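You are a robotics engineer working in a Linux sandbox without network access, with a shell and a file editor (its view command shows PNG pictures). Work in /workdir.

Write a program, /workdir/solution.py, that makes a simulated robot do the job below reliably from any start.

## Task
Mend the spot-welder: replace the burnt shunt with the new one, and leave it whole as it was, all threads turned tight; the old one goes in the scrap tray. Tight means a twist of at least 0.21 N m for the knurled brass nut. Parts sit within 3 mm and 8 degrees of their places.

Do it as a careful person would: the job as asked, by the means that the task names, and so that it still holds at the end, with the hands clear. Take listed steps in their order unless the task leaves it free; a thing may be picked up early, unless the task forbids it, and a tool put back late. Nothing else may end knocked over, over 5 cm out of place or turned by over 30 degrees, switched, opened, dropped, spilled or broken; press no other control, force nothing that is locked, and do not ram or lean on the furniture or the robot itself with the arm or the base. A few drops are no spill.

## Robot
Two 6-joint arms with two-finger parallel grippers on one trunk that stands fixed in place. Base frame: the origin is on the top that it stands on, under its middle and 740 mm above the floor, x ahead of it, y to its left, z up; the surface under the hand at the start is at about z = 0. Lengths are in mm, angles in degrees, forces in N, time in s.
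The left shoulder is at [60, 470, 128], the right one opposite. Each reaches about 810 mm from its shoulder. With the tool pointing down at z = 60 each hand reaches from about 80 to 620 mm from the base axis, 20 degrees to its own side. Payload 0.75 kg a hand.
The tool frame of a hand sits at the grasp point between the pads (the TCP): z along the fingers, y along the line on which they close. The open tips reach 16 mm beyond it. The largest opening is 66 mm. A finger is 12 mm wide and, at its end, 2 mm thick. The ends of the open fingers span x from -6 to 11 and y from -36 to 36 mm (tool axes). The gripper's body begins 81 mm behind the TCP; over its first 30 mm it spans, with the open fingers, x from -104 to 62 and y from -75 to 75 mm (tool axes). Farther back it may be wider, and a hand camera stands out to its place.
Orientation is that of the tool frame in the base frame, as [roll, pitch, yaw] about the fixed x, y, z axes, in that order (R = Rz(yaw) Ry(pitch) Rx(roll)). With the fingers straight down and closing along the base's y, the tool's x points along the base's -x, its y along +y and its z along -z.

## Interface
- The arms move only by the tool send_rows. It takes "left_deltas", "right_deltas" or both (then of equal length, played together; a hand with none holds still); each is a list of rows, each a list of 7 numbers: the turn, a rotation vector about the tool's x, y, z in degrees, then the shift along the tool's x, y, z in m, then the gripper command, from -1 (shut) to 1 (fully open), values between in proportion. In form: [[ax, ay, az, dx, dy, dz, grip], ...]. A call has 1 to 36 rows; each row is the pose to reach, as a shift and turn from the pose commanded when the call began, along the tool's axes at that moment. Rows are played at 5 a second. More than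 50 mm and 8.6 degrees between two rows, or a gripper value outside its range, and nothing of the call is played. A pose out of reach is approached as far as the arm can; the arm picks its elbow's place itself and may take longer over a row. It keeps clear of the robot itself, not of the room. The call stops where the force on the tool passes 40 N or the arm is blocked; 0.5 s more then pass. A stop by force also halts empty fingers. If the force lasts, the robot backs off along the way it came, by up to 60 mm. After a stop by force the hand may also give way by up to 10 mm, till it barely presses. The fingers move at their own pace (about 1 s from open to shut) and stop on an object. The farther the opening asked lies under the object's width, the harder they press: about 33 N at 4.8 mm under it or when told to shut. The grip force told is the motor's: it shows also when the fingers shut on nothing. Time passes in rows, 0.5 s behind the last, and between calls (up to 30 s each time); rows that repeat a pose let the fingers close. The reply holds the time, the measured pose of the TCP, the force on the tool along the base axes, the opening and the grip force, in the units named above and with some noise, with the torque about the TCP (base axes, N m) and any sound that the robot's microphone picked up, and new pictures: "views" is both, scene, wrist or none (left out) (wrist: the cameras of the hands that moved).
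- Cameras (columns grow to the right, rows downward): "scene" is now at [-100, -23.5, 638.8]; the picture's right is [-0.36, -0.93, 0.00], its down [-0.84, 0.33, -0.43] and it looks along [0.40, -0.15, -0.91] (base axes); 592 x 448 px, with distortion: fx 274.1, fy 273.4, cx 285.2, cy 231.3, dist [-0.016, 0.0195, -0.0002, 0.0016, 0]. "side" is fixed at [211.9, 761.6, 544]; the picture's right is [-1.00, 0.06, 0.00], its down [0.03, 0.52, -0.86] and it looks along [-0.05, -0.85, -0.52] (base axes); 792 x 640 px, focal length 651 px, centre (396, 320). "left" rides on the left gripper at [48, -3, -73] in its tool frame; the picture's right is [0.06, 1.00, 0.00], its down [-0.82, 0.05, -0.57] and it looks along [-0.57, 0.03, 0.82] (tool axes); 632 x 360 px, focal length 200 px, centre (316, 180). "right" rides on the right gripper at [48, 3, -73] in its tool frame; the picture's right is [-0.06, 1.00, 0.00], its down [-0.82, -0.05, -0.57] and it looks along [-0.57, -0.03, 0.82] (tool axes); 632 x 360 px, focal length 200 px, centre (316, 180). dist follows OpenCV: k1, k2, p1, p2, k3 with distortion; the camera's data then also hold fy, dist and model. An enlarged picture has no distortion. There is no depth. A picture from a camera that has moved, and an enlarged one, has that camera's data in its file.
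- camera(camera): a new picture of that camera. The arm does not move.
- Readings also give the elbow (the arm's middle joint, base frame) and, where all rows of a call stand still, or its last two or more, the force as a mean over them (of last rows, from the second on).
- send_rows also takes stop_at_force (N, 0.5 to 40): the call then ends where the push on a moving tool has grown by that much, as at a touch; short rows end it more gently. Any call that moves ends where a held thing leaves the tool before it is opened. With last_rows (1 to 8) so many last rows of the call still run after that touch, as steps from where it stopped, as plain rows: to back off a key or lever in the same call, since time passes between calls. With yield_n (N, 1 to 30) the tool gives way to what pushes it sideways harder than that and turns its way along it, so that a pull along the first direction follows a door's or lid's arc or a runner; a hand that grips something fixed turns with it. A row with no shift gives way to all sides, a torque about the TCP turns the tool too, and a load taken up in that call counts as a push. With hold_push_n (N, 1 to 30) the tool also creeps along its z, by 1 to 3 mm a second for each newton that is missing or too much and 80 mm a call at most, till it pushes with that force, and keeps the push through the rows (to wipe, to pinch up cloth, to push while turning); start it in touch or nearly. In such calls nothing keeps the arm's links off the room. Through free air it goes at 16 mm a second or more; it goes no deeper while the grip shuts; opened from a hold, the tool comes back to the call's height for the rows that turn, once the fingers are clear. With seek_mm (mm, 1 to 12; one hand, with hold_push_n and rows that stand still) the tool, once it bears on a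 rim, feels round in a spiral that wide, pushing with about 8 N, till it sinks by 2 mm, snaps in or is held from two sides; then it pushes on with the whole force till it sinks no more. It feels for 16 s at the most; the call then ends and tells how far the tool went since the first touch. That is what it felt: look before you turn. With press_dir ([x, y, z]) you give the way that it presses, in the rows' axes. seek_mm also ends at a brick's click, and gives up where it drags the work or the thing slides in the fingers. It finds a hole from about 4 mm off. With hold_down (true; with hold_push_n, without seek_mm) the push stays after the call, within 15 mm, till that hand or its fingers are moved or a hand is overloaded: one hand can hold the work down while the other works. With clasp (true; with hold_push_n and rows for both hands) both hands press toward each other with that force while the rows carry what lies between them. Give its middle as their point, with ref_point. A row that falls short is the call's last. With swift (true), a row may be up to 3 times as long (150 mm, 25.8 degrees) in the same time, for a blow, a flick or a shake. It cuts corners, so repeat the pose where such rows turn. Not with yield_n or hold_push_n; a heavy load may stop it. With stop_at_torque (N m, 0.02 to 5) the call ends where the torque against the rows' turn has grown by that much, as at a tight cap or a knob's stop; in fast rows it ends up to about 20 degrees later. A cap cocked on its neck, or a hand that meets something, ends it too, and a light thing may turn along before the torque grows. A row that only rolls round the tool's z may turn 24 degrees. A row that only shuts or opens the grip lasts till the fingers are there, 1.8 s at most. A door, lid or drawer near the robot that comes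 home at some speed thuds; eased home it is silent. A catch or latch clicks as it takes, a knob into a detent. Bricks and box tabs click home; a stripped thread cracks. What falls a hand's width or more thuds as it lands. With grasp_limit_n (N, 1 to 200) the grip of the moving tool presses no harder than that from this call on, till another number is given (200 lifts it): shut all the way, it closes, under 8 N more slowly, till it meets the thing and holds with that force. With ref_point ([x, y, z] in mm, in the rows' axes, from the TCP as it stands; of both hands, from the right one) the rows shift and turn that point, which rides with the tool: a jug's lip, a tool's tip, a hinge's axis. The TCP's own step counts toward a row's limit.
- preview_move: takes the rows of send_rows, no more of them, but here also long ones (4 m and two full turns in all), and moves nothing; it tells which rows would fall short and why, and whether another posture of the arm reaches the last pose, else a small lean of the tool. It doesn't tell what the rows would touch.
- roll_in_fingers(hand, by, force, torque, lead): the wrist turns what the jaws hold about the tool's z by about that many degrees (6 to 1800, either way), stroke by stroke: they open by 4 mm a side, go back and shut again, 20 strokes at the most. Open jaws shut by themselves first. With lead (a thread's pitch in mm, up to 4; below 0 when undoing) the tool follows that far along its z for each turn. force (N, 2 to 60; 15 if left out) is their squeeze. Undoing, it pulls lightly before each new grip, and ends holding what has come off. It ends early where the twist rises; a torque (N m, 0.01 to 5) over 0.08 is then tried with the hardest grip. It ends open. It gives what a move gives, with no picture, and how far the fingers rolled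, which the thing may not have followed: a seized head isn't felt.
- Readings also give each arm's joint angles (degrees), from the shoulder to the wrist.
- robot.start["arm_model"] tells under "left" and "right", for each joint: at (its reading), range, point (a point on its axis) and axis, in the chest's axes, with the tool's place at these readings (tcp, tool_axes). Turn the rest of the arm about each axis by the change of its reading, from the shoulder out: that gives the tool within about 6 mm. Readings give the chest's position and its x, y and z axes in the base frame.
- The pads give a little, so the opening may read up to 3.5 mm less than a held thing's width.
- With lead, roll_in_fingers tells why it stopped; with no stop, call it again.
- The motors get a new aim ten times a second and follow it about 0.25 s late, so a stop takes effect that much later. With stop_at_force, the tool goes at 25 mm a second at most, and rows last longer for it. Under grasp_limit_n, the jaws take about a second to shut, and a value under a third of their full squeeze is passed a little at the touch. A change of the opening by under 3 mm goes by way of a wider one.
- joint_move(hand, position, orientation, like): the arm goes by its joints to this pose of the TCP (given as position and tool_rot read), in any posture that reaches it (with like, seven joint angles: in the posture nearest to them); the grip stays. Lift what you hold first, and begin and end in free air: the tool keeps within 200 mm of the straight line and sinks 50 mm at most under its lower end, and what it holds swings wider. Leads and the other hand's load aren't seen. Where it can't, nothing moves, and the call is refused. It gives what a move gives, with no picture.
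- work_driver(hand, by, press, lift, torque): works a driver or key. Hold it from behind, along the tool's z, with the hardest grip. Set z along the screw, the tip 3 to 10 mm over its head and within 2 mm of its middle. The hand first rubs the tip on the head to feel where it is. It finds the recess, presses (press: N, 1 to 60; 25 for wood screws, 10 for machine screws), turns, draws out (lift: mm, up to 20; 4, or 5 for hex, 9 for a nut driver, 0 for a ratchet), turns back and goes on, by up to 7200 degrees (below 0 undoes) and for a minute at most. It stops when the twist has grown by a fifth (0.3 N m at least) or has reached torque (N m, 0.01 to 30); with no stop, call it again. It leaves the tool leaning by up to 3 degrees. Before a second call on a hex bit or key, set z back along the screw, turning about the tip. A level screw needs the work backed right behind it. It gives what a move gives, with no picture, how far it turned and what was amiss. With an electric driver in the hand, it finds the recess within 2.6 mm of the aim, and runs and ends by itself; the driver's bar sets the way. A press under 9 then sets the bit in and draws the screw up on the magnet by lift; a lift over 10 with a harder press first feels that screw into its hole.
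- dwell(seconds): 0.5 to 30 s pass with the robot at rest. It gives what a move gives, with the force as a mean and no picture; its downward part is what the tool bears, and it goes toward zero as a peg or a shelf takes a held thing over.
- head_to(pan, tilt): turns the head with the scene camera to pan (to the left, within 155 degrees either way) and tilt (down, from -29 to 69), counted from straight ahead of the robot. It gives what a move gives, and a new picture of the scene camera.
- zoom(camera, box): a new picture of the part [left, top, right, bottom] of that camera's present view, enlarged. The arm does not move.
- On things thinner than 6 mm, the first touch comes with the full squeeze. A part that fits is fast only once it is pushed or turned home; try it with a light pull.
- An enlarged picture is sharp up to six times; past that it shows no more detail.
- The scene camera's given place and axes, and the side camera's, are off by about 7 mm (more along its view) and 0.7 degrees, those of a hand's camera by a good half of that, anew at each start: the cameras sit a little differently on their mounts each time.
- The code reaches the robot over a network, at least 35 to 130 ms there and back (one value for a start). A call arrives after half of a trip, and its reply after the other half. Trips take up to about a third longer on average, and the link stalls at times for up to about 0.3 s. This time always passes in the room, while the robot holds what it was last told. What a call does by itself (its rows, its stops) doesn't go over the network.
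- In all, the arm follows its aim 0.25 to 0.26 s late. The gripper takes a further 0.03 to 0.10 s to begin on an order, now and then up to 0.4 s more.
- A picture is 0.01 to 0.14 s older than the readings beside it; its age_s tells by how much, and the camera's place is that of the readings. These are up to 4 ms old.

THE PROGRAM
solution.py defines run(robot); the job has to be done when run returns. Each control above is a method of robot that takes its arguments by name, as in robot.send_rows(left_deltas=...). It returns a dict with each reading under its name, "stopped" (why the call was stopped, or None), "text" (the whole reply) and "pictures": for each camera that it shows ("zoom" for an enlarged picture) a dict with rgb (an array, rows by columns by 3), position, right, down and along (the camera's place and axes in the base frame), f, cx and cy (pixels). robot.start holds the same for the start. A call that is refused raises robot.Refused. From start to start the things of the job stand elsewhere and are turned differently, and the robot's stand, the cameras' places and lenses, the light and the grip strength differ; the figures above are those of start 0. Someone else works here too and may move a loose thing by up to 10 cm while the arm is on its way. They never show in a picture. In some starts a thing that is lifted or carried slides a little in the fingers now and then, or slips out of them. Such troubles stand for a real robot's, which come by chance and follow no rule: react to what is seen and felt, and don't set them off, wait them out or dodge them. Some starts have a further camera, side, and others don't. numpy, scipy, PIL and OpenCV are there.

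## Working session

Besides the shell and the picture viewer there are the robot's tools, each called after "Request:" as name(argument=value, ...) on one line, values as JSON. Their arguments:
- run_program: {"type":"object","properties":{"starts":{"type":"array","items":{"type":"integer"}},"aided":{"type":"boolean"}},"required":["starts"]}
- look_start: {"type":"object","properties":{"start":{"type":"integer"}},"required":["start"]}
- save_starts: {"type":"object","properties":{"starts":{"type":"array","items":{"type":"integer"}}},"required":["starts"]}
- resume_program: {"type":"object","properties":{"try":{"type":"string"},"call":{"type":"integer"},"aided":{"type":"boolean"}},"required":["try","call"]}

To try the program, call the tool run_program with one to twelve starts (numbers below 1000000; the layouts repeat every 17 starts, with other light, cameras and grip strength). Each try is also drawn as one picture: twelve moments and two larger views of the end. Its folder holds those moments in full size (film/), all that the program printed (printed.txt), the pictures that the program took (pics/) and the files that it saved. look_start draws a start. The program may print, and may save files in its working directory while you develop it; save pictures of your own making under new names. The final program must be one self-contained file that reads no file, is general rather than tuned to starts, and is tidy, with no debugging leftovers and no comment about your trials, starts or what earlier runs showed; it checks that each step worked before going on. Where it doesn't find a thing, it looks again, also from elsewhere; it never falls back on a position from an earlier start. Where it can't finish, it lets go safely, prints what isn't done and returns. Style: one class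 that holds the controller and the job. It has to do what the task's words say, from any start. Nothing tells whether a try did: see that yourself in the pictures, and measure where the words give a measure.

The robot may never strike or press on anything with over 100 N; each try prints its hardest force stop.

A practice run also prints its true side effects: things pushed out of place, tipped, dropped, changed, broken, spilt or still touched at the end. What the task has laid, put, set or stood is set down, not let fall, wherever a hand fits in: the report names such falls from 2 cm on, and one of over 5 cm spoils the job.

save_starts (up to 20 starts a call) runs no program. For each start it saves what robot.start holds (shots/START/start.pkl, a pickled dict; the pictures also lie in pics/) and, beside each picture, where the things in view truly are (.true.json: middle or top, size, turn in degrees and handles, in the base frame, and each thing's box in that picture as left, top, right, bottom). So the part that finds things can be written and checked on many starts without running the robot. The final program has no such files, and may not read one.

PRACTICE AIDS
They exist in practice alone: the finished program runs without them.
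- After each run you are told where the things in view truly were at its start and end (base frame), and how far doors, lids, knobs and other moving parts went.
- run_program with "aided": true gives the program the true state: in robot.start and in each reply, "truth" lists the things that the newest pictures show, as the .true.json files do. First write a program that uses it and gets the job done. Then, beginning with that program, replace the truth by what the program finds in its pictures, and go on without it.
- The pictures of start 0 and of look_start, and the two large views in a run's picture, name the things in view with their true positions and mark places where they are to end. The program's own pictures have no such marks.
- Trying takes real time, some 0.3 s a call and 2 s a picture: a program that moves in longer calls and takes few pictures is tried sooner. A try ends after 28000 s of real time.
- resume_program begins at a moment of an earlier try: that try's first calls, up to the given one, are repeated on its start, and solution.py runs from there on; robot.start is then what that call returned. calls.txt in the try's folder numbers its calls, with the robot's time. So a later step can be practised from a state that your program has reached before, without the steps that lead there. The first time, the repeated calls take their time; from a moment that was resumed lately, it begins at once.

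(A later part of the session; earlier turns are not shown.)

```bash
cd /workdir; python3 -c "
import pickle,json
for s in range(17):
    d=pickle.load(open(f'shots/{s}/start.pkl','rb'))
    print('---',s,d['left_position'],d['right_position'],d['chest position'],d['head pan, tilt'],{c:(p['rgb'].shape[:2],p['f']) for c,p in d['pictures'].items()})
    t=json.load(open(f'shots/{s}/pics/000_scene.true.json'))
    for o in (t if isinstance(t,list) else t.get('things',t)):
        print('   ',{k:v for k,v in o.items() if k!='box'})
"
```

```text
--- 0 [327.1, 134.4, 248.4] [307.6, -173.5, 249.1] [-0.0, 0.1, 127.9] [-21.3, 64.8] {'scene': ((448, 592), 274.1), 'right': ((360, 632), 200.1), 'left': ((360, 632), 200.1), 'side': ((640, 792), 650.8)}
    {'name': 'new shunt', 'centre': [88.0, 121.0, 26.0], 'size': [164.0, 30.0, 51.0], 'yaw': -96.0, 'tilt': 0, 'foot_top_z': [0.0, 51.0]}
    {'name': 'pressure collar', 'centre': [263.0, 105.0, 74.0], 'size': [27.0, 26.0, 11.0], 'yaw': -90.0, 'tilt': 0, 'foot_top_z': [68.0, 79.0]}
    {'name': 'pressure collar', 'centre': [263.0, -25.0, 74.0], 'size': [27.0, 26.0, 11.0], 'yaw': -90.0, 'tilt': 0, 'foot_top_z': [68.0, 79.0]}
    {'name': 'knurled brass nut', 'centre': [263.0, 105.0, 88.0], 'size': [30.0, 30.0, 17.0], 'yaw': -90.0, 'tilt': 0, 'foot_top_z': [79.0, 96.0]}
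    {'name': 'knurled brass nut', 'centre': [263.0, -25.0, 88.0], 'size': [30.0, 30.0, 17.0], 'yaw': -90.0, 'tilt': 0, 'foot_top_z': [79.0, 96.0]}
    {'name': 'burnt shunt', 'centre': [263.0, 40.0, 88.0], 'size': [164.0, 30.0, 51.0], 'yaw': -90.0, 'tilt': 0, 'foot_top_z': [62.0, 113.0]}
    {'name': 'scrap tray', 'top': [303.0, -315.0, 4.0], 'size': [118.0, 198.0], 'yaw': -90.0}
    {'name': 'scrap tray', 'centre': [303.0, -315.0, 15.0], 'size': [130.0, 210.0, 30.0], 'yaw': -90.0, 'tilt': 0, 'foot_top_z': [0.0, 30.0]}
    {'name': 'leaflet', 'centre': [578.0, -45.0, 133.0], 'size': [420.0, 193.0, 265.0], 'yaw': -103.0, 'tilt': 0, 'foot_top_z': [0.0, 265.0]}
    {'name': 'mug', 'centre': [588.0, -430.0, 48.0], 'size': [116.0, 78.0, 95.0], 'yaw': 50.0, 'tilt': 0, 'foot_top_z': [0.0, 95.0], 'handles': [[622.0, -389.0, 56.0]]}
--- 1 [287.1, 21.2, 247.4] [367.4, -303.9, 249.6] [0.0, 0.0, 128.0] [-13.4, 45.5] {'scene': ((448, 592), 272.3), 'right': ((360, 632), 200.1), 'left': ((360, 632), 200.1), 'side': ((640, 792), 879.2)}
    {'name': 'new shunt', 'centre': [377.0, 236.0, 26.0], 'size': [164.0, 30.0, 51.0], 'yaw': -43.0, 'tilt': 0, 'foot_top_z': [0.0, 51.0]}
    {'name': 'pressure collar', 'centre': [263.0, 5.0, 74.0], 'size': [27.0, 26.0, 11.0], 'yaw': -90.0, 'tilt': 0, 'foot_top_z': [68.0, 79.0]}
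    {'name': 'pressure collar', 'centre': [263.0, -125.0, 74.0], 'size': [27.0, 26.0, 11.0], 'yaw': -90.0, 'tilt': 0, 'foot_top_z': [68.0, 79.0]}
    {'name': 'knurled brass nut', 'centre': [263.0, 5.0, 88.0], 'size': [30.0, 30.0, 17.0], 'yaw': -90.0, 'tilt': 0, 'foot_top_z': [79.0, 96.0]}
    {'name': 'knurled brass nut', 'centre': [263.0, -125.0, 88.0], 'size': [30.0, 30.0, 17.0], 'yaw': -90.0, 'tilt': 0, 'foot_top_z': [79.0, 96.0]}
    {'name': 'burnt shunt', 'centre': [263.0, -60.0, 88.0], 'size': [164.0, 30.0, 51.0], 'yaw': -90.0, 'tilt': 0, 'foot_top_z': [62.0, 113.0]}
    {'name': 'scrap tray', 'top': [303.0, -415.0, 4.0], 'size': [118.0, 198.0], 'yaw': -90.0}
    {'name': 'scrap tray', 'centre': [303.0, -415.0, 15.0], 'size': [130.0, 210.0, 30.0], 'yaw': -90.0, 'tilt': 0, 'foot_top_z': [0.0, 30.0]}
    {'name': 'leaflet', 'centre': [568.0, -105.0, 133.0], 'size': [420.0, 193.0, 265.0], 'yaw': -94.0, 'tilt': 0, 'foot_top_z': [0.0, 265.0]}
    {'name': 'mug', 'centre': [588.0, -530.0, 48.0], 'size': [116.0, 78.0, 95.0], 'yaw': 50.0, 'tilt': 0, 'foot_top_z': [0.0, 95.0], 'handles': [[622.0, -489.0, 56.0]]}
--- 2 [341.9, 89.0, 247.7] [288.9, -203.4, 306.8] [-0.1, -0.1, 128.0] [-5.8, 62.9] {'scene': ((448, 592), 268.8), 'right': ((360, 632), 200.1), 'left': ((360, 632), 200.1), 'side': ((640, 792), 879.2)}
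    {'name': 'new shunt', 'centre': [283.0, 305.0, 26.0], 'size': [164.0, 30.0, 51.0], 'yaw': -151.0, 'tilt': 0, 'foot_top_z': [0.0, 51.0]}
    {'name': 'pressure collar', 'centre': [263.0, 5.0, 74.0], 'size': [27.0, 26.0, 11.0], 'yaw': -90.0, 'tilt': 0, 'foot_top_z': [68.0, 79.0]}
    {'name': 'pressure collar', 'centre': [263.0, -125.0, 74.0], 'size': [27.0, 26.0, 11.0], 'yaw': -90.0, 'tilt': 0, 'foot_top_z': [68.0, 79.0]}
    {'name': 'knurled brass nut', 'centre': [263.0, 5.0, 88.0], 'size': [30.0, 30.0, 17.0], 'yaw': -90.0, 'tilt': 0, 'foot_top_z': [79.0, 96.0]}
    {'name': 'knurled brass nut', 'centre': [263.0, -125.0, 88.0], 'size': [30.0, 30.0, 17.0], 'yaw': -90.0, 'tilt': 0, 'foot_top_z': [79.0, 96.0]}
    {'name': 'burnt shunt', 'centre': [263.0, -60.0, 88.0], 'size': [164.0, 30.0, 51.0], 'yaw': -90.0, 'tilt': 0, 'foot_top_z': [62.0, 113.0]}
    {'name': 'scrap tray', 'top': [303.0, -415.0, 4.0], 'size': [118.0, 198.0], 'yaw': -90.0}
    {'name': 'leaflet', 'centre': [575.0, 37.0, 133.0], 'size': [420.0, 193.0, 265.0], 'yaw': -103.0, 'tilt': 0, 'foot_top_z': [0.0, 265.0]}
    {'name': 'scrap tray', 'centre': [303.0, -415.0, 15.0], 'size': [130.0, 210.0, 30.0], 'yaw': -90.0, 'tilt': 0, 'foot_top_z': [0.0, 30.0]}
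--- 3 [286.4, 31.7, 246.7] [300.4, -186.2, 249.4] [-0.1, -0.0, 127.9] [-11.2, 62.3] {'scene': ((448, 592), 227.7), 'right': ((360, 632), 200.1), 'left': ((360, 632), 200.1), 'side': ((640, 792), 845.5)}
    {'name': 'new shunt', 'centre': [379.0, 278.0, 26.0], 'size': [164.0, 30.0, 51.0], 'yaw': 20.0, 'tilt': 0, 'foot_top_z': [0.0, 51.0]}
    {'name': 'pressure collar', 'centre': [263.0, 5.0, 74.0], 'size': [27.0, 26.0, 11.0], 'yaw': -90.0, 'tilt': 0, 'foot_top_z': [68.0, 79.0]}
    {'name': 'pressure collar', 'centre': [263.0, -125.0, 74.0], 'size': [27.0, 26.0, 11.0], 'yaw': -90.0, 'tilt': 0, 'foot_top_z': [68.0, 79.0]}
    {'name': 'knurled brass nut', 'centre': [263.0, 5.0, 88.0], 'size': [30.0, 30.0, 17.0], 'yaw': -90.0, 'tilt': 0, 'foot_top_z': [79.0, 96.0]}
    {'name': 'knurled brass nut', 'centre': [263.0, -125.0, 88.0], 'size': [30.0, 30.0, 17.0], 'yaw': -90.0, 'tilt': 0, 'foot_top_z': [79.0, 96.0]}
    {'name': 'burnt shunt', 'centre': [263.0, -60.0, 88.0], 'size': [164.0, 30.0, 51.0], 'yaw': -90.0, 'tilt': 0, 'foot_top_z': [62.0, 113.0]}
    {'name': 'scrap tray', 'top': [303.0, -415.0, 4.0], 'size': [118.0, 198.0], 'yaw': -90.0}
    {'name': 'leaflet', 'centre': [557.0, -189.0, 133.0], 'size': [420.0, 193.0, 265.0], 'yaw': -91.0, 'tilt': 0, 'foot_top_z': [0.0, 265.0]}
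    {'name': 'scrap tray', 'centre': [303.0, -415.0, 15.0], 'size': [130.0, 210.0, 30.0], 'yaw': -90.0, 'tilt': 0, 'foot_top_z': [0.0, 30.0]}
--- 4 [404.9, 334.9, 249.1] [395.2, -470.6, 242.2] [0.1, -0.1, 127.9] [1.1, 56.5] {'scene': ((448, 592), 249.3), 'right': ((360, 632), 200.1), 'left': ((360, 632), 200.1), 'side': ((640, 792), 698.5)}
    {'name': 'new shunt', 'centre': [318.0, 439.0, 26.0], 'size': [164.0, 30.0, 51.0], 'yaw': 50.0, 'tilt': 0, 'foot_top_z': [0.0, 51.0]}
    {'name': 'pressure collar', 'centre': [163.0, 105.0, 74.0], 'size': [27.0, 26.0, 11.0], 'yaw': -90.0, 'tilt': 0, 'foot_top_z': [68.0, 79.0]}
    {'name': 'pressure collar', 'centre': [163.0, -25.0, 74.0], 'size': [27.0, 26.0, 11.0], 'yaw': -90.0, 'tilt': 0, 'foot_top_z': [68.0, 79.0]}
    {'name': 'knurled brass nut', 'centre': [163.0, 105.0, 88.0], 'size': [30.0, 30.0, 17.0], 'yaw': -90.0, 'tilt': 0, 'foot_top_z': [79.0, 96.0]}
    {'name': 'knurled brass nut', 'centre': [163.0, -25.0, 88.0], 'size': [30.0, 30.0, 17.0], 'yaw': -90.0, 'tilt': 0, 'foot_top_z': [79.0, 96.0]}
    {'name': 'burnt shunt', 'centre': [163.0, 40.0, 88.0], 'size': [164.0, 30.0, 51.0], 'yaw': -90.0, 'tilt': 0, 'foot_top_z': [62.0, 113.0]}
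    {'name': 'scrap tray', 'top': [203.0, -315.0, 4.0], 'size': [118.0, 198.0], 'yaw': -90.0}
    {'name': 'mug', 'centre': [488.0, -430.0, 48.0], 'size': [116.0, 78.0, 95.0], 'yaw': 50.0, 'tilt': 0, 'foot_top_z': [0.0, 95.0], 'handles': [[522.0, -389.0, 56.0]]}
    {'name': 'dust mask', 'centre': [488.0, 510.0, 32.0], 'size': [122.0, 116.0, 63.0], 'yaw': -70.0, 'tilt': 0, 'foot_top_z': [0.0, 63.0]}
    {'name': 'scrap tray', 'centre': [203.0, -315.0, 15.0], 'size': [130.0, 210.0, 30.0], 'yaw': -90.0, 'tilt': 0, 'foot_top_z': [0.0, 30.0]}
    {'name': 'leaflet', 'centre': [470.0, -4.0, 133.0], 'size': [420.0, 193.0, 265.0], 'yaw': -83.0, 'tilt': 0, 'foot_top_z': [0.0, 265.0]}
--- 5 [346.8, 234.3, 249.0] [341.6, -87.3, 247.8] [0.1, 0.1, 127.9] [9.9, 64.3] {'scene': ((448, 592), 241.7), 'right': ((360, 632), 200.1), 'left': ((360, 632), 200.1), 'side': ((640, 792), 879.2)}
    {'name': 'new shunt', 'centre': [279.0, 409.0, 26.0], 'size': [164.0, 30.0, 51.0], 'yaw': -159.0, 'tilt': 0, 'foot_top_z': [0.0, 51.0]}
    {'name': 'pressure collar', 'centre': [213.0, 105.0, 74.0], 'size': [27.0, 26.0, 11.0], 'yaw': -90.0, 'tilt': 0, 'foot_top_z': [68.0, 79.0]}
    {'name': 'pressure collar', 'centre': [213.0, -25.0, 74.0], 'size': [27.0, 26.0, 11.0], 'yaw': -90.0, 'tilt': 0, 'foot_top_z': [68.0, 79.0]}
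    {'name': 'knurled brass nut', 'centre': [213.0, 105.0, 88.0], 'size': [30.0, 30.0, 17.0], 'yaw': -90.0, 'tilt': 0, 'foot_top_z': [79.0, 96.0]}
    {'name': 'knurled brass nut', 'centre': [213.0, -25.0, 88.0], 'size': [30.0, 30.0, 17.0], 'yaw': -90.0, 'tilt': 0, 'foot_top_z': [79.0, 96.0]}
    {'name': 'burnt shunt', 'centre': [213.0, 40.0, 88.0], 'size': [164.0, 30.0, 51.0], 'yaw': -90.0, 'tilt': 0, 'foot_top_z': [62.0, 113.0]}
    {'name': 'scrap tray', 'top': [253.0, -315.0, 4.0], 'size': [118.0, 198.0], 'yaw': -90.0}
    {'name': 'leaflet', 'centre': [521.0, 115.0, 133.0], 'size': [420.0, 193.0, 265.0], 'yaw': -101.0, 'tilt': 0, 'foot_top_z': [0.0, 265.0]}
    {'name': 'scrap tray', 'centre': [253.0, -315.0, 15.0], 'size': [130.0, 210.0, 30.0], 'yaw': -90.0, 'tilt': 0, 'foot_top_z': [0.0, 30.0]}
    {'name': 'dust mask', 'centre': [538.0, 510.0, 32.0], 'size': [122.0, 116.0, 63.0], 'yaw': -70.0, 'tilt': 0, 'foot_top_z': [0.0, 63.0]}
    {'name': 'mug', 'centre': [538.0, -430.0, 48.0], 'size': [116.0, 78.0, 95.0], 'yaw': 50.0, 'tilt': 0, 'foot_top_z': [0.0, 95.0], 'handles': [[572.0, -389.0, 56.0]]}
--- 6 [303.2, 183.1, 249.1] [283.9, -49.8, 270.2] [0.0, 0.1, 127.9] [6.0, 52.5] {'scene': ((448, 592), 292.0), 'right': ((360, 632), 200.1), 'left': ((360, 632), 200.1), 'side': ((640, 792), 736.5)}
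    {'name': 'new shunt', 'centre': [278.0, 365.0, 26.0], 'size': [164.0, 30.0, 51.0], 'yaw': -34.0, 'tilt': 0, 'foot_top_z': [0.0, 51.0]}
    {'name': 'pressure collar', 'centre': [213.0, 105.0, 74.0], 'size': [27.0, 26.0, 11.0], 'yaw': -90.0, 'tilt': 0, 'foot_top_z': [68.0, 79.0]}
    {'name': 'pressure collar', 'centre': [213.0, -25.0, 74.0], 'size': [27.0, 26.0, 11.0], 'yaw': -90.0, 'tilt': 0, 'foot_top_z': [68.0, 79.0]}
    {'name': 'knurled brass nut', 'centre': [213.0, 105.0, 88.0], 'size': [30.0, 30.0, 17.0], 'yaw': -90.0, 'tilt': 0, 'foot_top_z': [79.0, 96.0]}
    {'name': 'knurled brass nut', 'centre': [213.0, -25.0, 88.0], 'size': [30.0, 30.0, 17.0], 'yaw': -90.0, 'tilt': 0, 'foot_top_z': [79.0, 96.0]}
    {'name': 'burnt shunt', 'centre': [213.0, 40.0, 88.0], 'size': [164.0, 30.0, 51.0], 'yaw': -90.0, 'tilt': 0, 'foot_top_z': [62.0, 113.0]}
    {'name': 'scrap tray', 'top': [253.0, -315.0, 4.0], 'size': [118.0, 198.0], 'yaw': -90.0}
    {'name': 'leaflet', 'centre': [538.0, -57.0, 133.0], 'size': [420.0, 193.0, 265.0], 'yaw': -80.0, 'tilt': 0, 'foot_top_z': [0.0, 265.0]}
    {'name': 'scrap tray', 'centre': [253.0, -315.0, 15.0], 'size': [130.0, 210.0, 30.0], 'yaw': -90.0, 'tilt': 0, 'foot_top_z': [0.0, 30.0]}
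--- 7 [327.2, 133.9, 247.8] [315.9, -156.9, 249.3] [0.1, -0.1, 128.0] [1.5, 65.7] {'scene': ((448, 592), 316.5), 'right': ((360, 632), 200.1), 'left': ((360, 632), 200.1), 'side': ((640, 792), 762.4)}
    {'name': 'new shunt', 'centre': [241.0, 345.0, 26.0], 'size': [164.0, 30.0, 51.0], 'yaw': 125.0, 'tilt': 0, 'foot_top_z': [0.0, 51.0]}
    {'name': 'pressure collar', 'centre': [263.0, 55.0, 74.0], 'size': [27.0, 26.0, 11.0], 'yaw': -90.0, 'tilt': 0, 'foot_top_z': [68.0, 79.0]}
    {'name': 'pressure collar', 'centre': [263.0, -75.0, 74.0], 'size': [27.0, 26.0, 11.0], 'yaw': -90.0, 'tilt': 0, 'foot_top_z': [68.0, 79.0]}
    {'name': 'knurled brass nut', 'centre': [263.0, 55.0, 88.0], 'size': [30.0, 30.0, 17.0], 'yaw': -90.0, 'tilt': 0, 'foot_top_z': [79.0, 96.0]}
    {'name': 'knurled brass nut', 'centre': [263.0, -75.0, 88.0], 'size': [30.0, 30.0, 17.0], 'yaw': -90.0, 'tilt': 0, 'foot_top_z': [79.0, 96.0]}
    {'name': 'burnt shunt', 'centre': [263.0, -10.0, 88.0], 'size': [164.0, 30.0, 51.0], 'yaw': -90.0, 'tilt': 0, 'foot_top_z': [62.0, 113.0]}
    {'name': 'scrap tray', 'top': [303.0, -365.0, 4.0], 'size': [118.0, 198.0], 'yaw': -90.0}
    {'name': 'scrap tray', 'centre': [303.0, -365.0, 15.0], 'size': [130.0, 210.0, 30.0], 'yaw': -90.0, 'tilt': 0, 'foot_top_z': [0.0, 30.0]}
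    {'name': 'leaflet', 'centre': [621.0, 61.0, 133.0], 'size': [420.0, 193.0, 265.0], 'yaw': -89.0, 'tilt': 0, 'foot_top_z': [0.0, 265.0]}
--- 8 [349.2, 229.8, 248.9] [347.4, -54.9, 247.0] [0.1, 0.1, 127.9] [13.6, 65.8] {'scene': ((448, 592), 248.5), 'right': ((360, 632), 200.1), 'left': ((360, 632), 200.1), 'side': ((640, 792), 879.2)}
    {'name': 'new shunt', 'centre': [244.0, 359.0, 26.0], 'size': [164.0, 30.0, 51.0], 'yaw': -152.0, 'tilt': 0, 'foot_top_z': [0.0, 51.0]}
    {'name': 'pressure collar', 'centre': [263.0, 155.0, 74.0], 'size': [27.0, 26.0, 11.0], 'yaw': -90.0, 'tilt': 0, 'foot_top_z': [68.0, 79.0]}
    {'name': 'pressure collar', 'centre': [263.0, 25.0, 74.0], 'size': [27.0, 26.0, 11.0], 'yaw': -90.0, 'tilt': 0, 'foot_top_z': [68.0, 79.0]}
    {'name': 'knurled brass nut', 'centre': [263.0, 155.0, 88.0], 'size': [30.0, 30.0, 17.0], 'yaw': -90.0, 'tilt': 0, 'foot_top_z': [79.0, 96.0]}
    {'name': 'knurled brass nut', 'centre': [263.0, 25.0, 88.0], 'size': [30.0, 30.0, 17.0], 'yaw': -90.0, 'tilt': 0, 'foot_top_z': [79.0, 96.0]}
    {'name': 'burnt shunt', 'centre': [263.0, 90.0, 88.0], 'size': [164.0, 30.0, 51.0], 'yaw': -90.0, 'tilt': 0, 'foot_top_z': [62.0, 113.0]}
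    {'name': 'scrap tray', 'top': [303.0, -265.0, 4.0], 'size': [118.0, 198.0], 'yaw': -90.0}
    {'name': 'scrap tray', 'centre': [303.0, -265.0, 15.0], 'size': [130.0, 210.0, 30.0], 'yaw': -90.0, 'tilt': 0, 'foot_top_z': [0.0, 30.0]}
    {'name': 'leaflet', 'centre': [613.0, 99.0, 133.0], 'size': [420.0, 193.0, 265.0], 'yaw': -89.0, 'tilt': 0, 'foot_top_z': [0.0, 265.0]}
--- 9 [331.6, 121.0, 248.0] [321.2, -145.1, 248.2] [-0.0, -0.2, 128.1] [7.7, 68.7] {'scene': ((448, 592), 248.7), 'right': ((360, 632), 200.1), 'left': ((360, 632), 200.1), 'side': ((640, 792), 806.7)}
    {'name': 'new shunt', 'centre': [101.0, 249.0, 26.0], 'size': [164.0, 30.0, 51.0], 'yaw': -121.0, 'tilt': 0, 'foot_top_z': [0.0, 51.0]}
    {'name': 'pressure collar', 'centre': [263.0, 55.0, 74.0], 'size': [27.0, 26.0, 11.0], 'yaw': -90.0, 'tilt': 0, 'foot_top_z': [68.0, 79.0]}
    {'name': 'pressure collar', 'centre': [263.0, -75.0, 74.0], 'size': [27.0, 26.0, 11.0], 'yaw': -90.0, 'tilt': 0, 'foot_top_z': [68.0, 79.0]}
    {'name': 'knurled brass nut', 'centre': [263.0, 55.0, 88.0], 'size': [30.0, 30.0, 17.0], 'yaw': -90.0, 'tilt': 0, 'foot_top_z': [79.0, 96.0]}
    {'name': 'knurled brass nut', 'centre': [263.0, -75.0, 88.0], 'size': [30.0, 30.0, 17.0], 'yaw': -90.0, 'tilt': 0, 'foot_top_z': [79.0, 96.0]}
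    {'name': 'burnt shunt', 'centre': [263.0, -10.0, 88.0], 'size': [164.0, 30.0, 51.0], 'yaw': -90.0, 'tilt': 0, 'foot_top_z': [62.0, 113.0]}
    {'name': 'scrap tray', 'top': [303.0, -365.0, 4.0], 'size': [118.0, 198.0], 'yaw': -90.0}
    {'name': 'leaflet', 'centre': [570.0, -118.0, 133.0], 'size': [420.0, 193.0, 265.0], 'yaw': -88.0, 'tilt': 0, 'foot_top_z': [0.0, 265.0]}
    {'name': 'scrap tray', 'centre': [303.0, -365.0, 15.0], 'size': [130.0, 210.0, 30.0], 'yaw': -90.0, 'tilt': 0, 'foot_top_z': [0.0, 30.0]}
--- 10 [341.1, 91.9, 247.6] [323.5, -138.8, 248.7] [0.1, 0.1, 128.0] [-1.8, 54.6] {'scene': ((448, 592), 267.4), 'right': ((360, 632), 200.1), 'left': ((360, 632), 200.1), 'side': ((640, 792), 842.6)}
    {'name': 'new shunt', 'centre': [379.0, 303.0, 26.0], 'size': [164.0, 30.0, 51.0], 'yaw': 26.0, 'tilt': 0, 'foot_top_z': [0.0, 51.0]}
    {'name': 'pressure collar', 'centre': [263.0, 55.0, 74.0], 'size': [27.0, 26.0, 11.0], 'yaw': -90.0, 'tilt': 0, 'foot_top_z': [68.0, 79.0]}
    {'name': 'pressure collar', 'centre': [263.0, -75.0, 74.0], 'size': [27.0, 26.0, 11.0], 'yaw': -90.0, 'tilt': 0, 'foot_top_z': [68.0, 79.0]}
    {'name': 'knurled brass nut', 'centre': [263.0, 55.0, 88.0], 'size': [30.0, 30.0, 17.0], 'yaw': -90.0, 'tilt': 0, 'foot_top_z': [79.0, 96.0]}
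    {'name': 'knurled brass nut', 'centre': [263.0, -75.0, 88.0], 'size': [30.0, 30.0, 17.0], 'yaw': -90.0, 'tilt': 0, 'foot_top_z': [79.0, 96.0]}
    {'name': 'burnt shunt', 'centre': [263.0, -10.0, 88.0], 'size': [164.0, 30.0, 51.0], 'yaw': -90.0, 'tilt': 0, 'foot_top_z': [62.0, 113.0]}
    {'name': 'scrap tray', 'top': [303.0, -365.0, 4.0], 'size': [118.0, 198.0], 'yaw': -90.0}
    {'name': 'leaflet', 'centre': [552.0, -14.0, 133.0], 'size': [420.0, 193.0, 265.0], 'yaw': -85.0, 'tilt': 0, 'foot_top_z': [0.0, 265.0]}
    {'name': 'scrap tray', 'centre': [303.0, -365.0, 15.0], 'size': [130.0, 210.0, 30.0], 'yaw': -90.0, 'tilt': 0, 'foot_top_z': [0.0, 30.0]}
--- 11 [332.0, 255.2, 272.5] [345.8, -71.4, 247.4] [0.0, -0.0, 128.0] [3.4, 55.9] {'scene': ((448, 592), 266.4), 'right': ((360, 632), 200.1), 'left': ((360, 632), 200.1), 'side': ((640, 792), 879.2)}
    {'name': 'new shunt', 'centre': [329.0, 432.0, 26.0], 'size': [164.0, 30.0, 51.0], 'yaw': -135.0, 'tilt': 0, 'foot_top_z': [0.0, 51.0]}
    {'name': 'pressure collar', 'centre': [213.0, 105.0, 74.0], 'size': [27.0, 26.0, 11.0], 'yaw': -90.0, 'tilt': 0, 'foot_top_z': [68.0, 79.0]}
    {'name': 'pressure collar', 'centre': [213.0, -25.0, 74.0], 'size': [27.0, 26.0, 11.0], 'yaw': -90.0, 'tilt': 0, 'foot_top_z': [68.0, 79.0]}
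    {'name': 'knurled brass nut', 'centre': [213.0, 105.0, 88.0], 'size': [30.0, 30.0, 17.0], 'yaw': -90.0, 'tilt': 0, 'foot_top_z': [79.0, 96.0]}
    {'name': 'knurled brass nut', 'centre': [213.0, -25.0, 88.0], 'size': [30.0, 30.0, 17.0], 'yaw': -90.0, 'tilt': 0, 'foot_top_z': [79.0, 96.0]}
    {'name': 'burnt shunt', 'centre': [213.0, 40.0, 88.0], 'size': [164.0, 30.0, 51.0], 'yaw': -90.0, 'tilt': 0, 'foot_top_z': [62.0, 113.0]}
    {'name': 'scrap tray', 'top': [253.0, -315.0, 4.0], 'size': [118.0, 198.0], 'yaw': -90.0}
    {'name': 'leaflet', 'centre': [539.0, -3.0, 133.0], 'size': [420.0, 193.0, 265.0], 'yaw': -92.0, 'tilt': 0, 'foot_top_z': [0.0, 265.0]}
    {'name': 'scrap tray', 'centre': [253.0, -315.0, 15.0], 'size': [130.0, 210.0, 30.0], 'yaw': -90.0, 'tilt': 0, 'foot_top_z': [0.0, 30.0]}
    {'name': 'dust mask', 'centre': [538.0, 510.0, 32.0], 'size': [122.0, 116.0, 63.0], 'yaw': -70.0, 'tilt': 0, 'foot_top_z': [0.0, 63.0]}
--- 12 [324.5, 138.9, 248.2] [266.9, -107.9, 283.9] [0.1, -0.0, 128.0] [4.3, 63.2] {'scene': ((448, 592), 305.4), 'right': ((360, 632), 200.1), 'left': ((360, 632), 200.1), 'side': ((640, 792), 825.0)}
    {'name': 'new shunt', 'centre': [231.0, 393.0, 26.0], 'size': [164.0, 30.0, 51.0], 'yaw': -157.0, 'tilt': 0, 'foot_top_z': [0.0, 51.0]}
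    {'name': 'pressure collar', 'centre': [263.0, 55.0, 74.0], 'size': [27.0, 26.0, 11.0], 'yaw': -90.0, 'tilt': 0, 'foot_top_z': [68.0, 79.0]}
    {'name': 'pressure collar', 'centre': [263.0, -75.0, 74.0], 'size': [27.0, 26.0, 11.0], 'yaw': -90.0, 'tilt': 0, 'foot_top_z': [68.0, 79.0]}
    {'name': 'knurled brass nut', 'centre': [263.0, 55.0, 88.0], 'size': [30.0, 30.0, 17.0], 'yaw': -90.0, 'tilt': 0, 'foot_top_z': [79.0, 96.0]}
    {'name': 'knurled brass nut', 'centre': [263.0, -75.0, 88.0], 'size': [30.0, 30.0, 17.0], 'yaw': -90.0, 'tilt': 0, 'foot_top_z': [79.0, 96.0]}
    {'name': 'burnt shunt', 'centre': [263.0, -10.0, 88.0], 'size': [164.0, 30.0, 51.0], 'yaw': -90.0, 'tilt': 0, 'foot_top_z': [62.0, 113.0]}
    {'name': 'scrap tray', 'top': [303.0, -365.0, 4.0], 'size': [118.0, 198.0], 'yaw': -90.0}
    {'name': 'leaflet', 'centre': [591.0, 46.0, 133.0], 'size': [420.0, 193.0, 265.0], 'yaw': -79.0, 'tilt': 0, 'foot_top_z': [0.0, 265.0]}
    {'name': 'scrap tray', 'centre': [303.0, -365.0, 15.0], 'size': [130.0, 210.0, 30.0], 'yaw': -90.0, 'tilt': 0, 'foot_top_z': [0.0, 30.0]}
--- 13 [338.0, 101.8, 247.5] [328.7, -126.8, 248.9] [-0.0, -0.1, 128.1] [-2.7, 49.6] {'scene': ((448, 592), 313.2), 'right': ((360, 632), 200.1), 'left': ((360, 632), 200.1), 'side': ((640, 792), 879.2)}
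    {'name': 'new shunt', 'centre': [403.0, 354.0, 26.0], 'size': [164.0, 30.0, 51.0], 'yaw': 94.0, 'tilt': 0, 'foot_top_z': [0.0, 51.0]}
    {'name': 'pressure collar', 'centre': [263.0, 55.0, 74.0], 'size': [27.0, 26.0, 11.0], 'yaw': -90.0, 'tilt': 0, 'foot_top_z': [68.0, 79.0]}
    {'name': 'pressure collar', 'centre': [263.0, -75.0, 74.0], 'size': [27.0, 26.0, 11.0], 'yaw': -90.0, 'tilt': 0, 'foot_top_z': [68.0, 79.0]}
    {'name': 'knurled brass nut', 'centre': [263.0, 55.0, 88.0], 'size': [30.0, 30.0, 17.0], 'yaw': -90.0, 'tilt': 0, 'foot_top_z': [79.0, 96.0]}
    {'name': 'knurled brass nut', 'centre': [263.0, -75.0, 88.0], 'size': [30.0, 30.0, 17.0], 'yaw': -90.0, 'tilt': 0, 'foot_top_z': [79.0, 96.0]}
    {'name': 'burnt shunt', 'centre': [263.0, -10.0, 88.0], 'size': [164.0, 30.0, 51.0], 'yaw': -90.0, 'tilt': 0, 'foot_top_z': [62.0, 113.0]}
    {'name': 'scrap tray', 'top': [303.0, -365.0, 4.0], 'size': [118.0, 198.0], 'yaw': -90.0}
    {'name': 'leaflet', 'centre': [576.0, -67.0, 133.0], 'size': [420.0, 193.0, 265.0], 'yaw': -76.0, 'tilt': 0, 'foot_top_z': [0.0, 265.0]}
    {'name': 'scrap tray', 'centre': [303.0, -365.0, 15.0], 'size': [130.0, 210.0, 30.0], 'yaw': -90.0, 'tilt': 0, 'foot_top_z': [0.0, 30.0]}
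--- 14 [309.3, 171.6, 249.4] [285.1, -43.4, 276.1] [-0.0, 0.2, 127.9] [9.4, 63.6] {'scene': ((448, 592), 250.2), 'right': ((360, 632), 200.1), 'left': ((360, 632), 200.1), 'side': ((640, 792), 879.2)}
    {'name': 'new shunt', 'centre': [232.0, 431.0, 26.0], 'size': [164.0, 30.0, 51.0], 'yaw': 88.0, 'tilt': 0, 'foot_top_z': [0.0, 51.0]}
    {'name': 'pressure collar', 'centre': [213.0, 105.0, 74.0], 'size': [27.0, 26.0, 11.0], 'yaw': -90.0, 'tilt': 0, 'foot_top_z': [68.0, 79.0]}
    {'name': 'pressure collar', 'centre': [213.0, -25.0, 74.0], 'size': [27.0, 26.0, 11.0], 'yaw': -90.0, 'tilt': 0, 'foot_top_z': [68.0, 79.0]}
    {'name': 'knurled brass nut', 'centre': [213.0, 105.0, 88.0], 'size': [30.0, 30.0, 17.0], 'yaw': -90.0, 'tilt': 0, 'foot_top_z': [79.0, 96.0]}
    {'name': 'knurled brass nut', 'centre': [213.0, -25.0, 88.0], 'size': [30.0, 30.0, 17.0], 'yaw': -90.0, 'tilt': 0, 'foot_top_z': [79.0, 96.0]}
    {'name': 'burnt shunt', 'centre': [213.0, 40.0, 88.0], 'size': [164.0, 30.0, 51.0], 'yaw': -90.0, 'tilt': 0, 'foot_top_z': [62.0, 113.0]}
    {'name': 'scrap tray', 'top': [253.0, -315.0, 4.0], 'size': [118.0, 198.0], 'yaw': -90.0}
    {'name': 'leaflet', 'centre': [581.0, 11.0, 133.0], 'size': [420.0, 193.0, 265.0], 'yaw': -88.0, 'tilt': 0, 'foot_top_z': [0.0, 265.0]}
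    {'name': 'scrap tray', 'centre': [253.0, -315.0, 15.0], 'size': [130.0, 210.0, 30.0], 'yaw': -90.0, 'tilt': 0, 'foot_top_z': [0.0, 30.0]}
--- 15 [311.6, 166.7, 248.7] [322.4, -143.6, 284.1] [-0.0, -0.0, 128.2] [6.8, 62.8] {'scene': ((448, 592), 305.5), 'right': ((360, 632), 200.1), 'left': ((360, 632), 200.1), 'side': ((640, 792), 849.5)}
    {'name': 'new shunt', 'centre': [72.0, 258.0, 26.0], 'size': [164.0, 30.0, 51.0], 'yaw': 123.0, 'tilt': 0, 'foot_top_z': [0.0, 51.0]}
    {'name': 'pressure collar', 'centre': [263.0, 105.0, 74.0], 'size': [27.0, 26.0, 11.0], 'yaw': -90.0, 'tilt': 0, 'foot_top_z': [68.0, 79.0]}
    {'name': 'pressure collar', 'centre': [263.0, -25.0, 74.0], 'size': [27.0, 26.0, 11.0], 'yaw': -90.0, 'tilt': 0, 'foot_top_z': [68.0, 79.0]}
    {'name': 'knurled brass nut', 'centre': [263.0, 105.0, 88.0], 'size': [30.0, 30.0, 17.0], 'yaw': -90.0, 'tilt': 0, 'foot_top_z': [79.0, 96.0]}
    {'name': 'knurled brass nut', 'centre': [263.0, -25.0, 88.0], 'size': [30.0, 30.0, 17.0], 'yaw': -90.0, 'tilt': 0, 'foot_top_z': [79.0, 96.0]}
    {'name': 'burnt shunt', 'centre': [263.0, 40.0, 88.0], 'size': [164.0, 30.0, 51.0], 'yaw': -90.0, 'tilt': 0, 'foot_top_z': [62.0, 113.0]}
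    {'name': 'scrap tray', 'top': [303.0, -315.0, 4.0], 'size': [118.0, 198.0], 'yaw': -90.0}
    {'name': 'leaflet', 'centre': [556.0, 15.0, 133.0], 'size': [420.0, 193.0, 265.0], 'yaw': -82.0, 'tilt': 0, 'foot_top_z': [0.0, 265.0]}
    {'name': 'scrap tray', 'centre': [303.0, -315.0, 15.0], 'size': [130.0, 210.0, 30.0], 'yaw': -90.0, 'tilt': 0, 'foot_top_z': [0.0, 30.0]}
--- 16 [306.3, 176.9, 249.1] [275.0, -86.1, 275.1] [-0.1, -0.1, 128.1] [4.2, 61.0] {'scene': ((448, 592), 294.3), 'right': ((360, 632), 200.1), 'left': ((360, 632), 200.1), 'side': ((640, 792), 785.0)}
    {'name': 'new shunt', 'centre': [301.0, 408.0, 26.0], 'size': [164.0, 30.0, 51.0], 'yaw': 11.0, 'tilt': 0, 'foot_top_z': [0.0, 51.0]}
    {'name': 'pressure collar', 'centre': [213.0, 105.0, 74.0], 'size': [27.0, 26.0, 11.0], 'yaw': -90.0, 'tilt': 0, 'foot_top_z': [68.0, 79.0]}
    {'name': 'pressure collar', 'centre': [213.0, -25.0, 74.0], 'size': [27.0, 26.0, 11.0], 'yaw': -90.0, 'tilt': 0, 'foot_top_z': [68.0, 79.0]}
    {'name': 'knurled brass nut', 'centre': [213.0, 105.0, 88.0], 'size': [30.0, 30.0, 17.0], 'yaw': -90.0, 'tilt': 0, 'foot_top_z': [79.0, 96.0]}
    {'name': 'knurled brass nut', 'centre': [213.0, -25.0, 88.0], 'size': [30.0, 30.0, 17.0], 'yaw': -90.0, 'tilt': 0, 'foot_top_z': [79.0, 96.0]}
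    {'name': 'burnt shunt', 'centre': [213.0, 40.0, 88.0], 'size': [164.0, 30.0, 51.0], 'yaw': -90.0, 'tilt': 0, 'foot_top_z': [62.0, 113.0]}
    {'name': 'scrap tray', 'top': [253.0, -315.0, 4.0], 'size': [118.0, 198.0], 'yaw': -90.0}
    {'name': 'leaflet', 'centre': [558.0, -90.0, 133.0], 'size': [420.0, 193.0, 265.0], 'yaw': -101.0, 'tilt': 0, 'foot_top_z': [0.0, 265.0]}
    {'name': 'scrap tray', 'centre': [253.0, -315.0, 15.0], 'size': [130.0, 210.0, 30.0], 'yaw': -90.0, 'tilt': 0, 'foot_top_z': [0.0, 30.0]}
```

```bash
cd /workdir; mkdir -p tmp; cat > tmp/mont.py <<'E'
import cv2,sys,numpy as np
def mont(ims,cols,out,scale=1.0,labels=None):
    ims=[cv2.imread(i) if isinstance(i,str) else i for i in ims]
    ims=[cv2.resize(i,None,fx=scale,fy=scale,interpolation=cv2.INTER_AREA if scale<1 else cv2.INTER_CUBIC) for i in ims]
    h=max(i.shape[0] for i in ims);w=max(i.shape[1] for i in ims)
    rows=(len(ims)+cols-1)//cols
    M=np.zeros((rows*h,cols*w,3),np.uint8)
    for k,i in enumerate(ims):
        if i.ndim==2:i=cv2.cvtColor(i,cv2.COLOR_GRAY2BGR)
        r,c=divmod(k,cols);M[r*h:r*h+i.shape[0],c*w:c*w+i.shape[1]]=i
        if labels: 
            cv2.putText(M,str(labels[k]),(c*w+4,r*h+16),0,0.55,(0,0,0),3);cv2.putText(M,str(labels[k]),(c*w+4,r*h+16),0,0.55,(0,255,0),1)
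    cv2.imwrite(out,M)
if __name__=='__main__':
    import os
    out,cols,scale=sys.argv[1],int(sys.argv[2]),float(sys.argv[3])
    fs=sys.argv[4:]
    mont(fs,cols,out,scale,['/'.join(f.split('/')[-3:]).replace('/pics','').replace('.png','') for f in fs])
E
python3 tmp/mont.py tmp/m.png 3 1 shots/{1,2,3,4,5,6,7,8,9}/pics/000_scene.png;python3 tmp/mont.py tmp/m2.png 2 1 shots/{1,2,3,4}/pics/000_side.png
```

```text
(no output)
```

View /workdir/tmp/m.png

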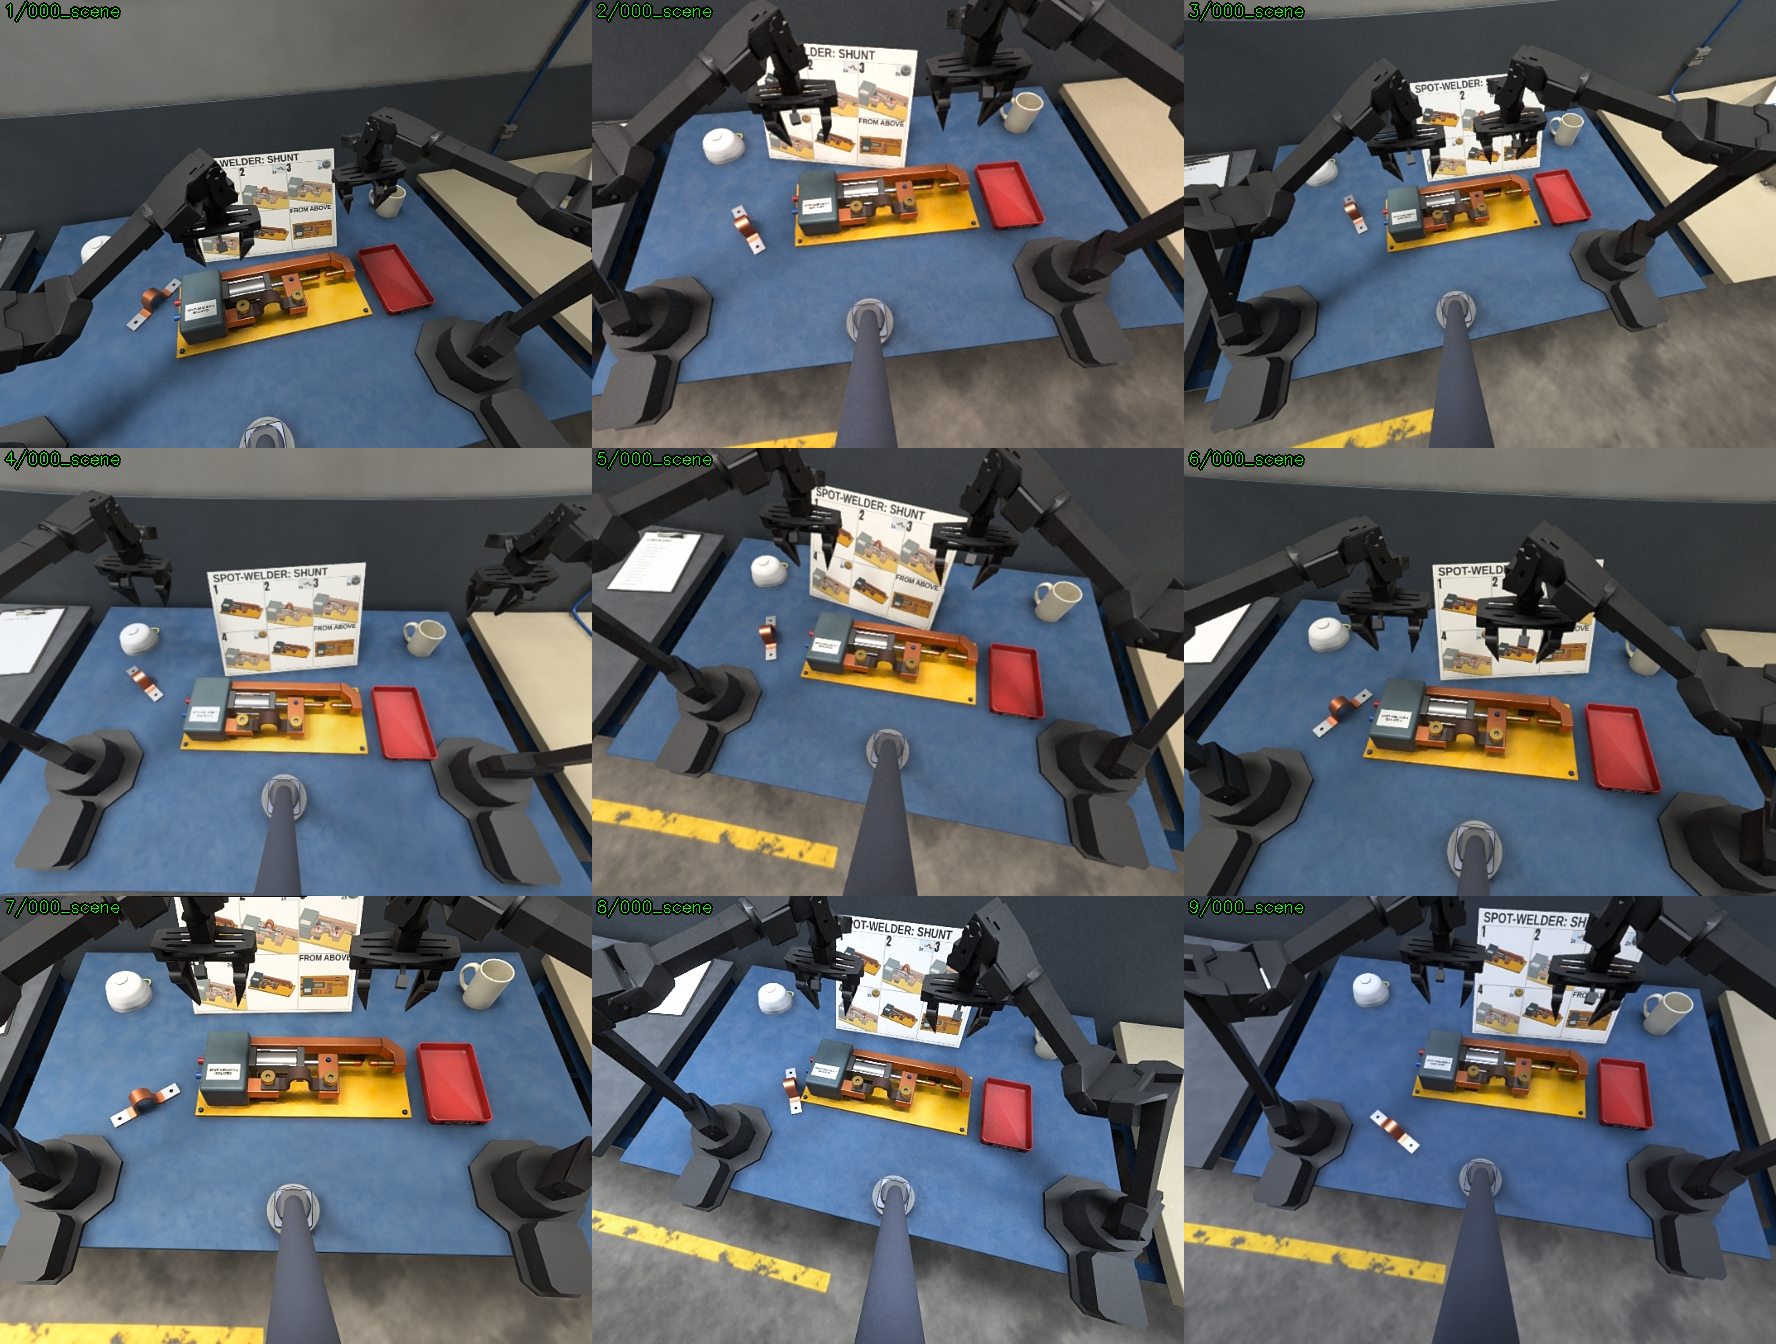

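View /workdir/tmp/m2.png

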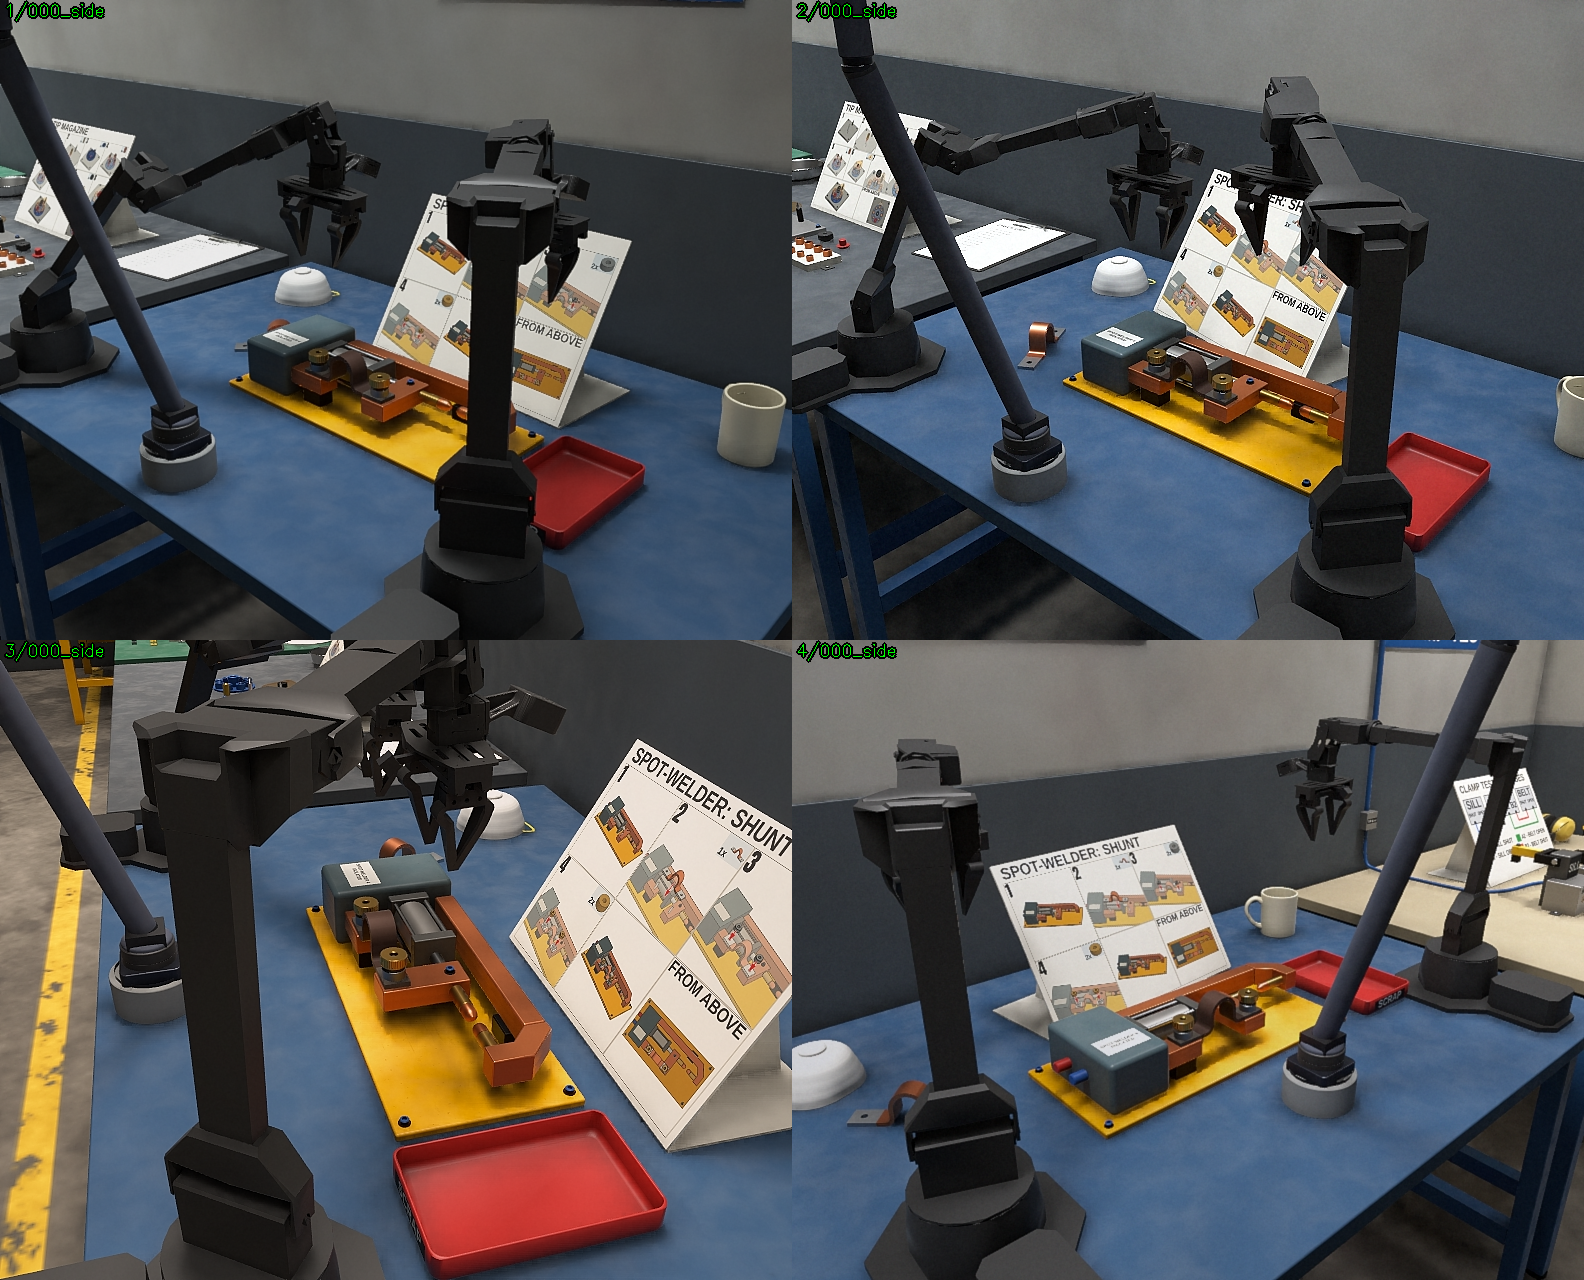

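```bash
cd /workdir; cat > solution.py <<'E'
import numpy as np, cv2, pickle
def run(robot):
    print([m for m in dir(robot) if not m.startswith('_')])
    def z(cam,box,name):
        r=robot.zoom(camera=cam,box=box)
        p=r['pictures']['zoom']
        print(name,{k:(v if k!='rgb' else v.shape) for k,v in p.items()})
        print(r['text']); print(r.keys())
        cv2.imwrite(name+'.png',p['rgb'][...,::-1])
    z('scene',[200,105,370,233],'leaf')
    z('scene',[255,125,315,180],'leaf2')
    z('scene',[305,120,370,175],'leaf3')
    z('scene',[215,175,275,230],'leaf4')
    z('scene',[220,240,320,300],'weld')
    z('side',[360,335,490,430],'weldside')
    z('side',[40,430,150,500],'shuntside')
    z('scene',[115,210,175,260],'shunt')
    z('left',[216,80,416,200],'lz')
    z('left',[0,0,632,360],'lzfull')
    z('left',[216,0,416,200],'lzsq')
E
```

```text
(no output)
```

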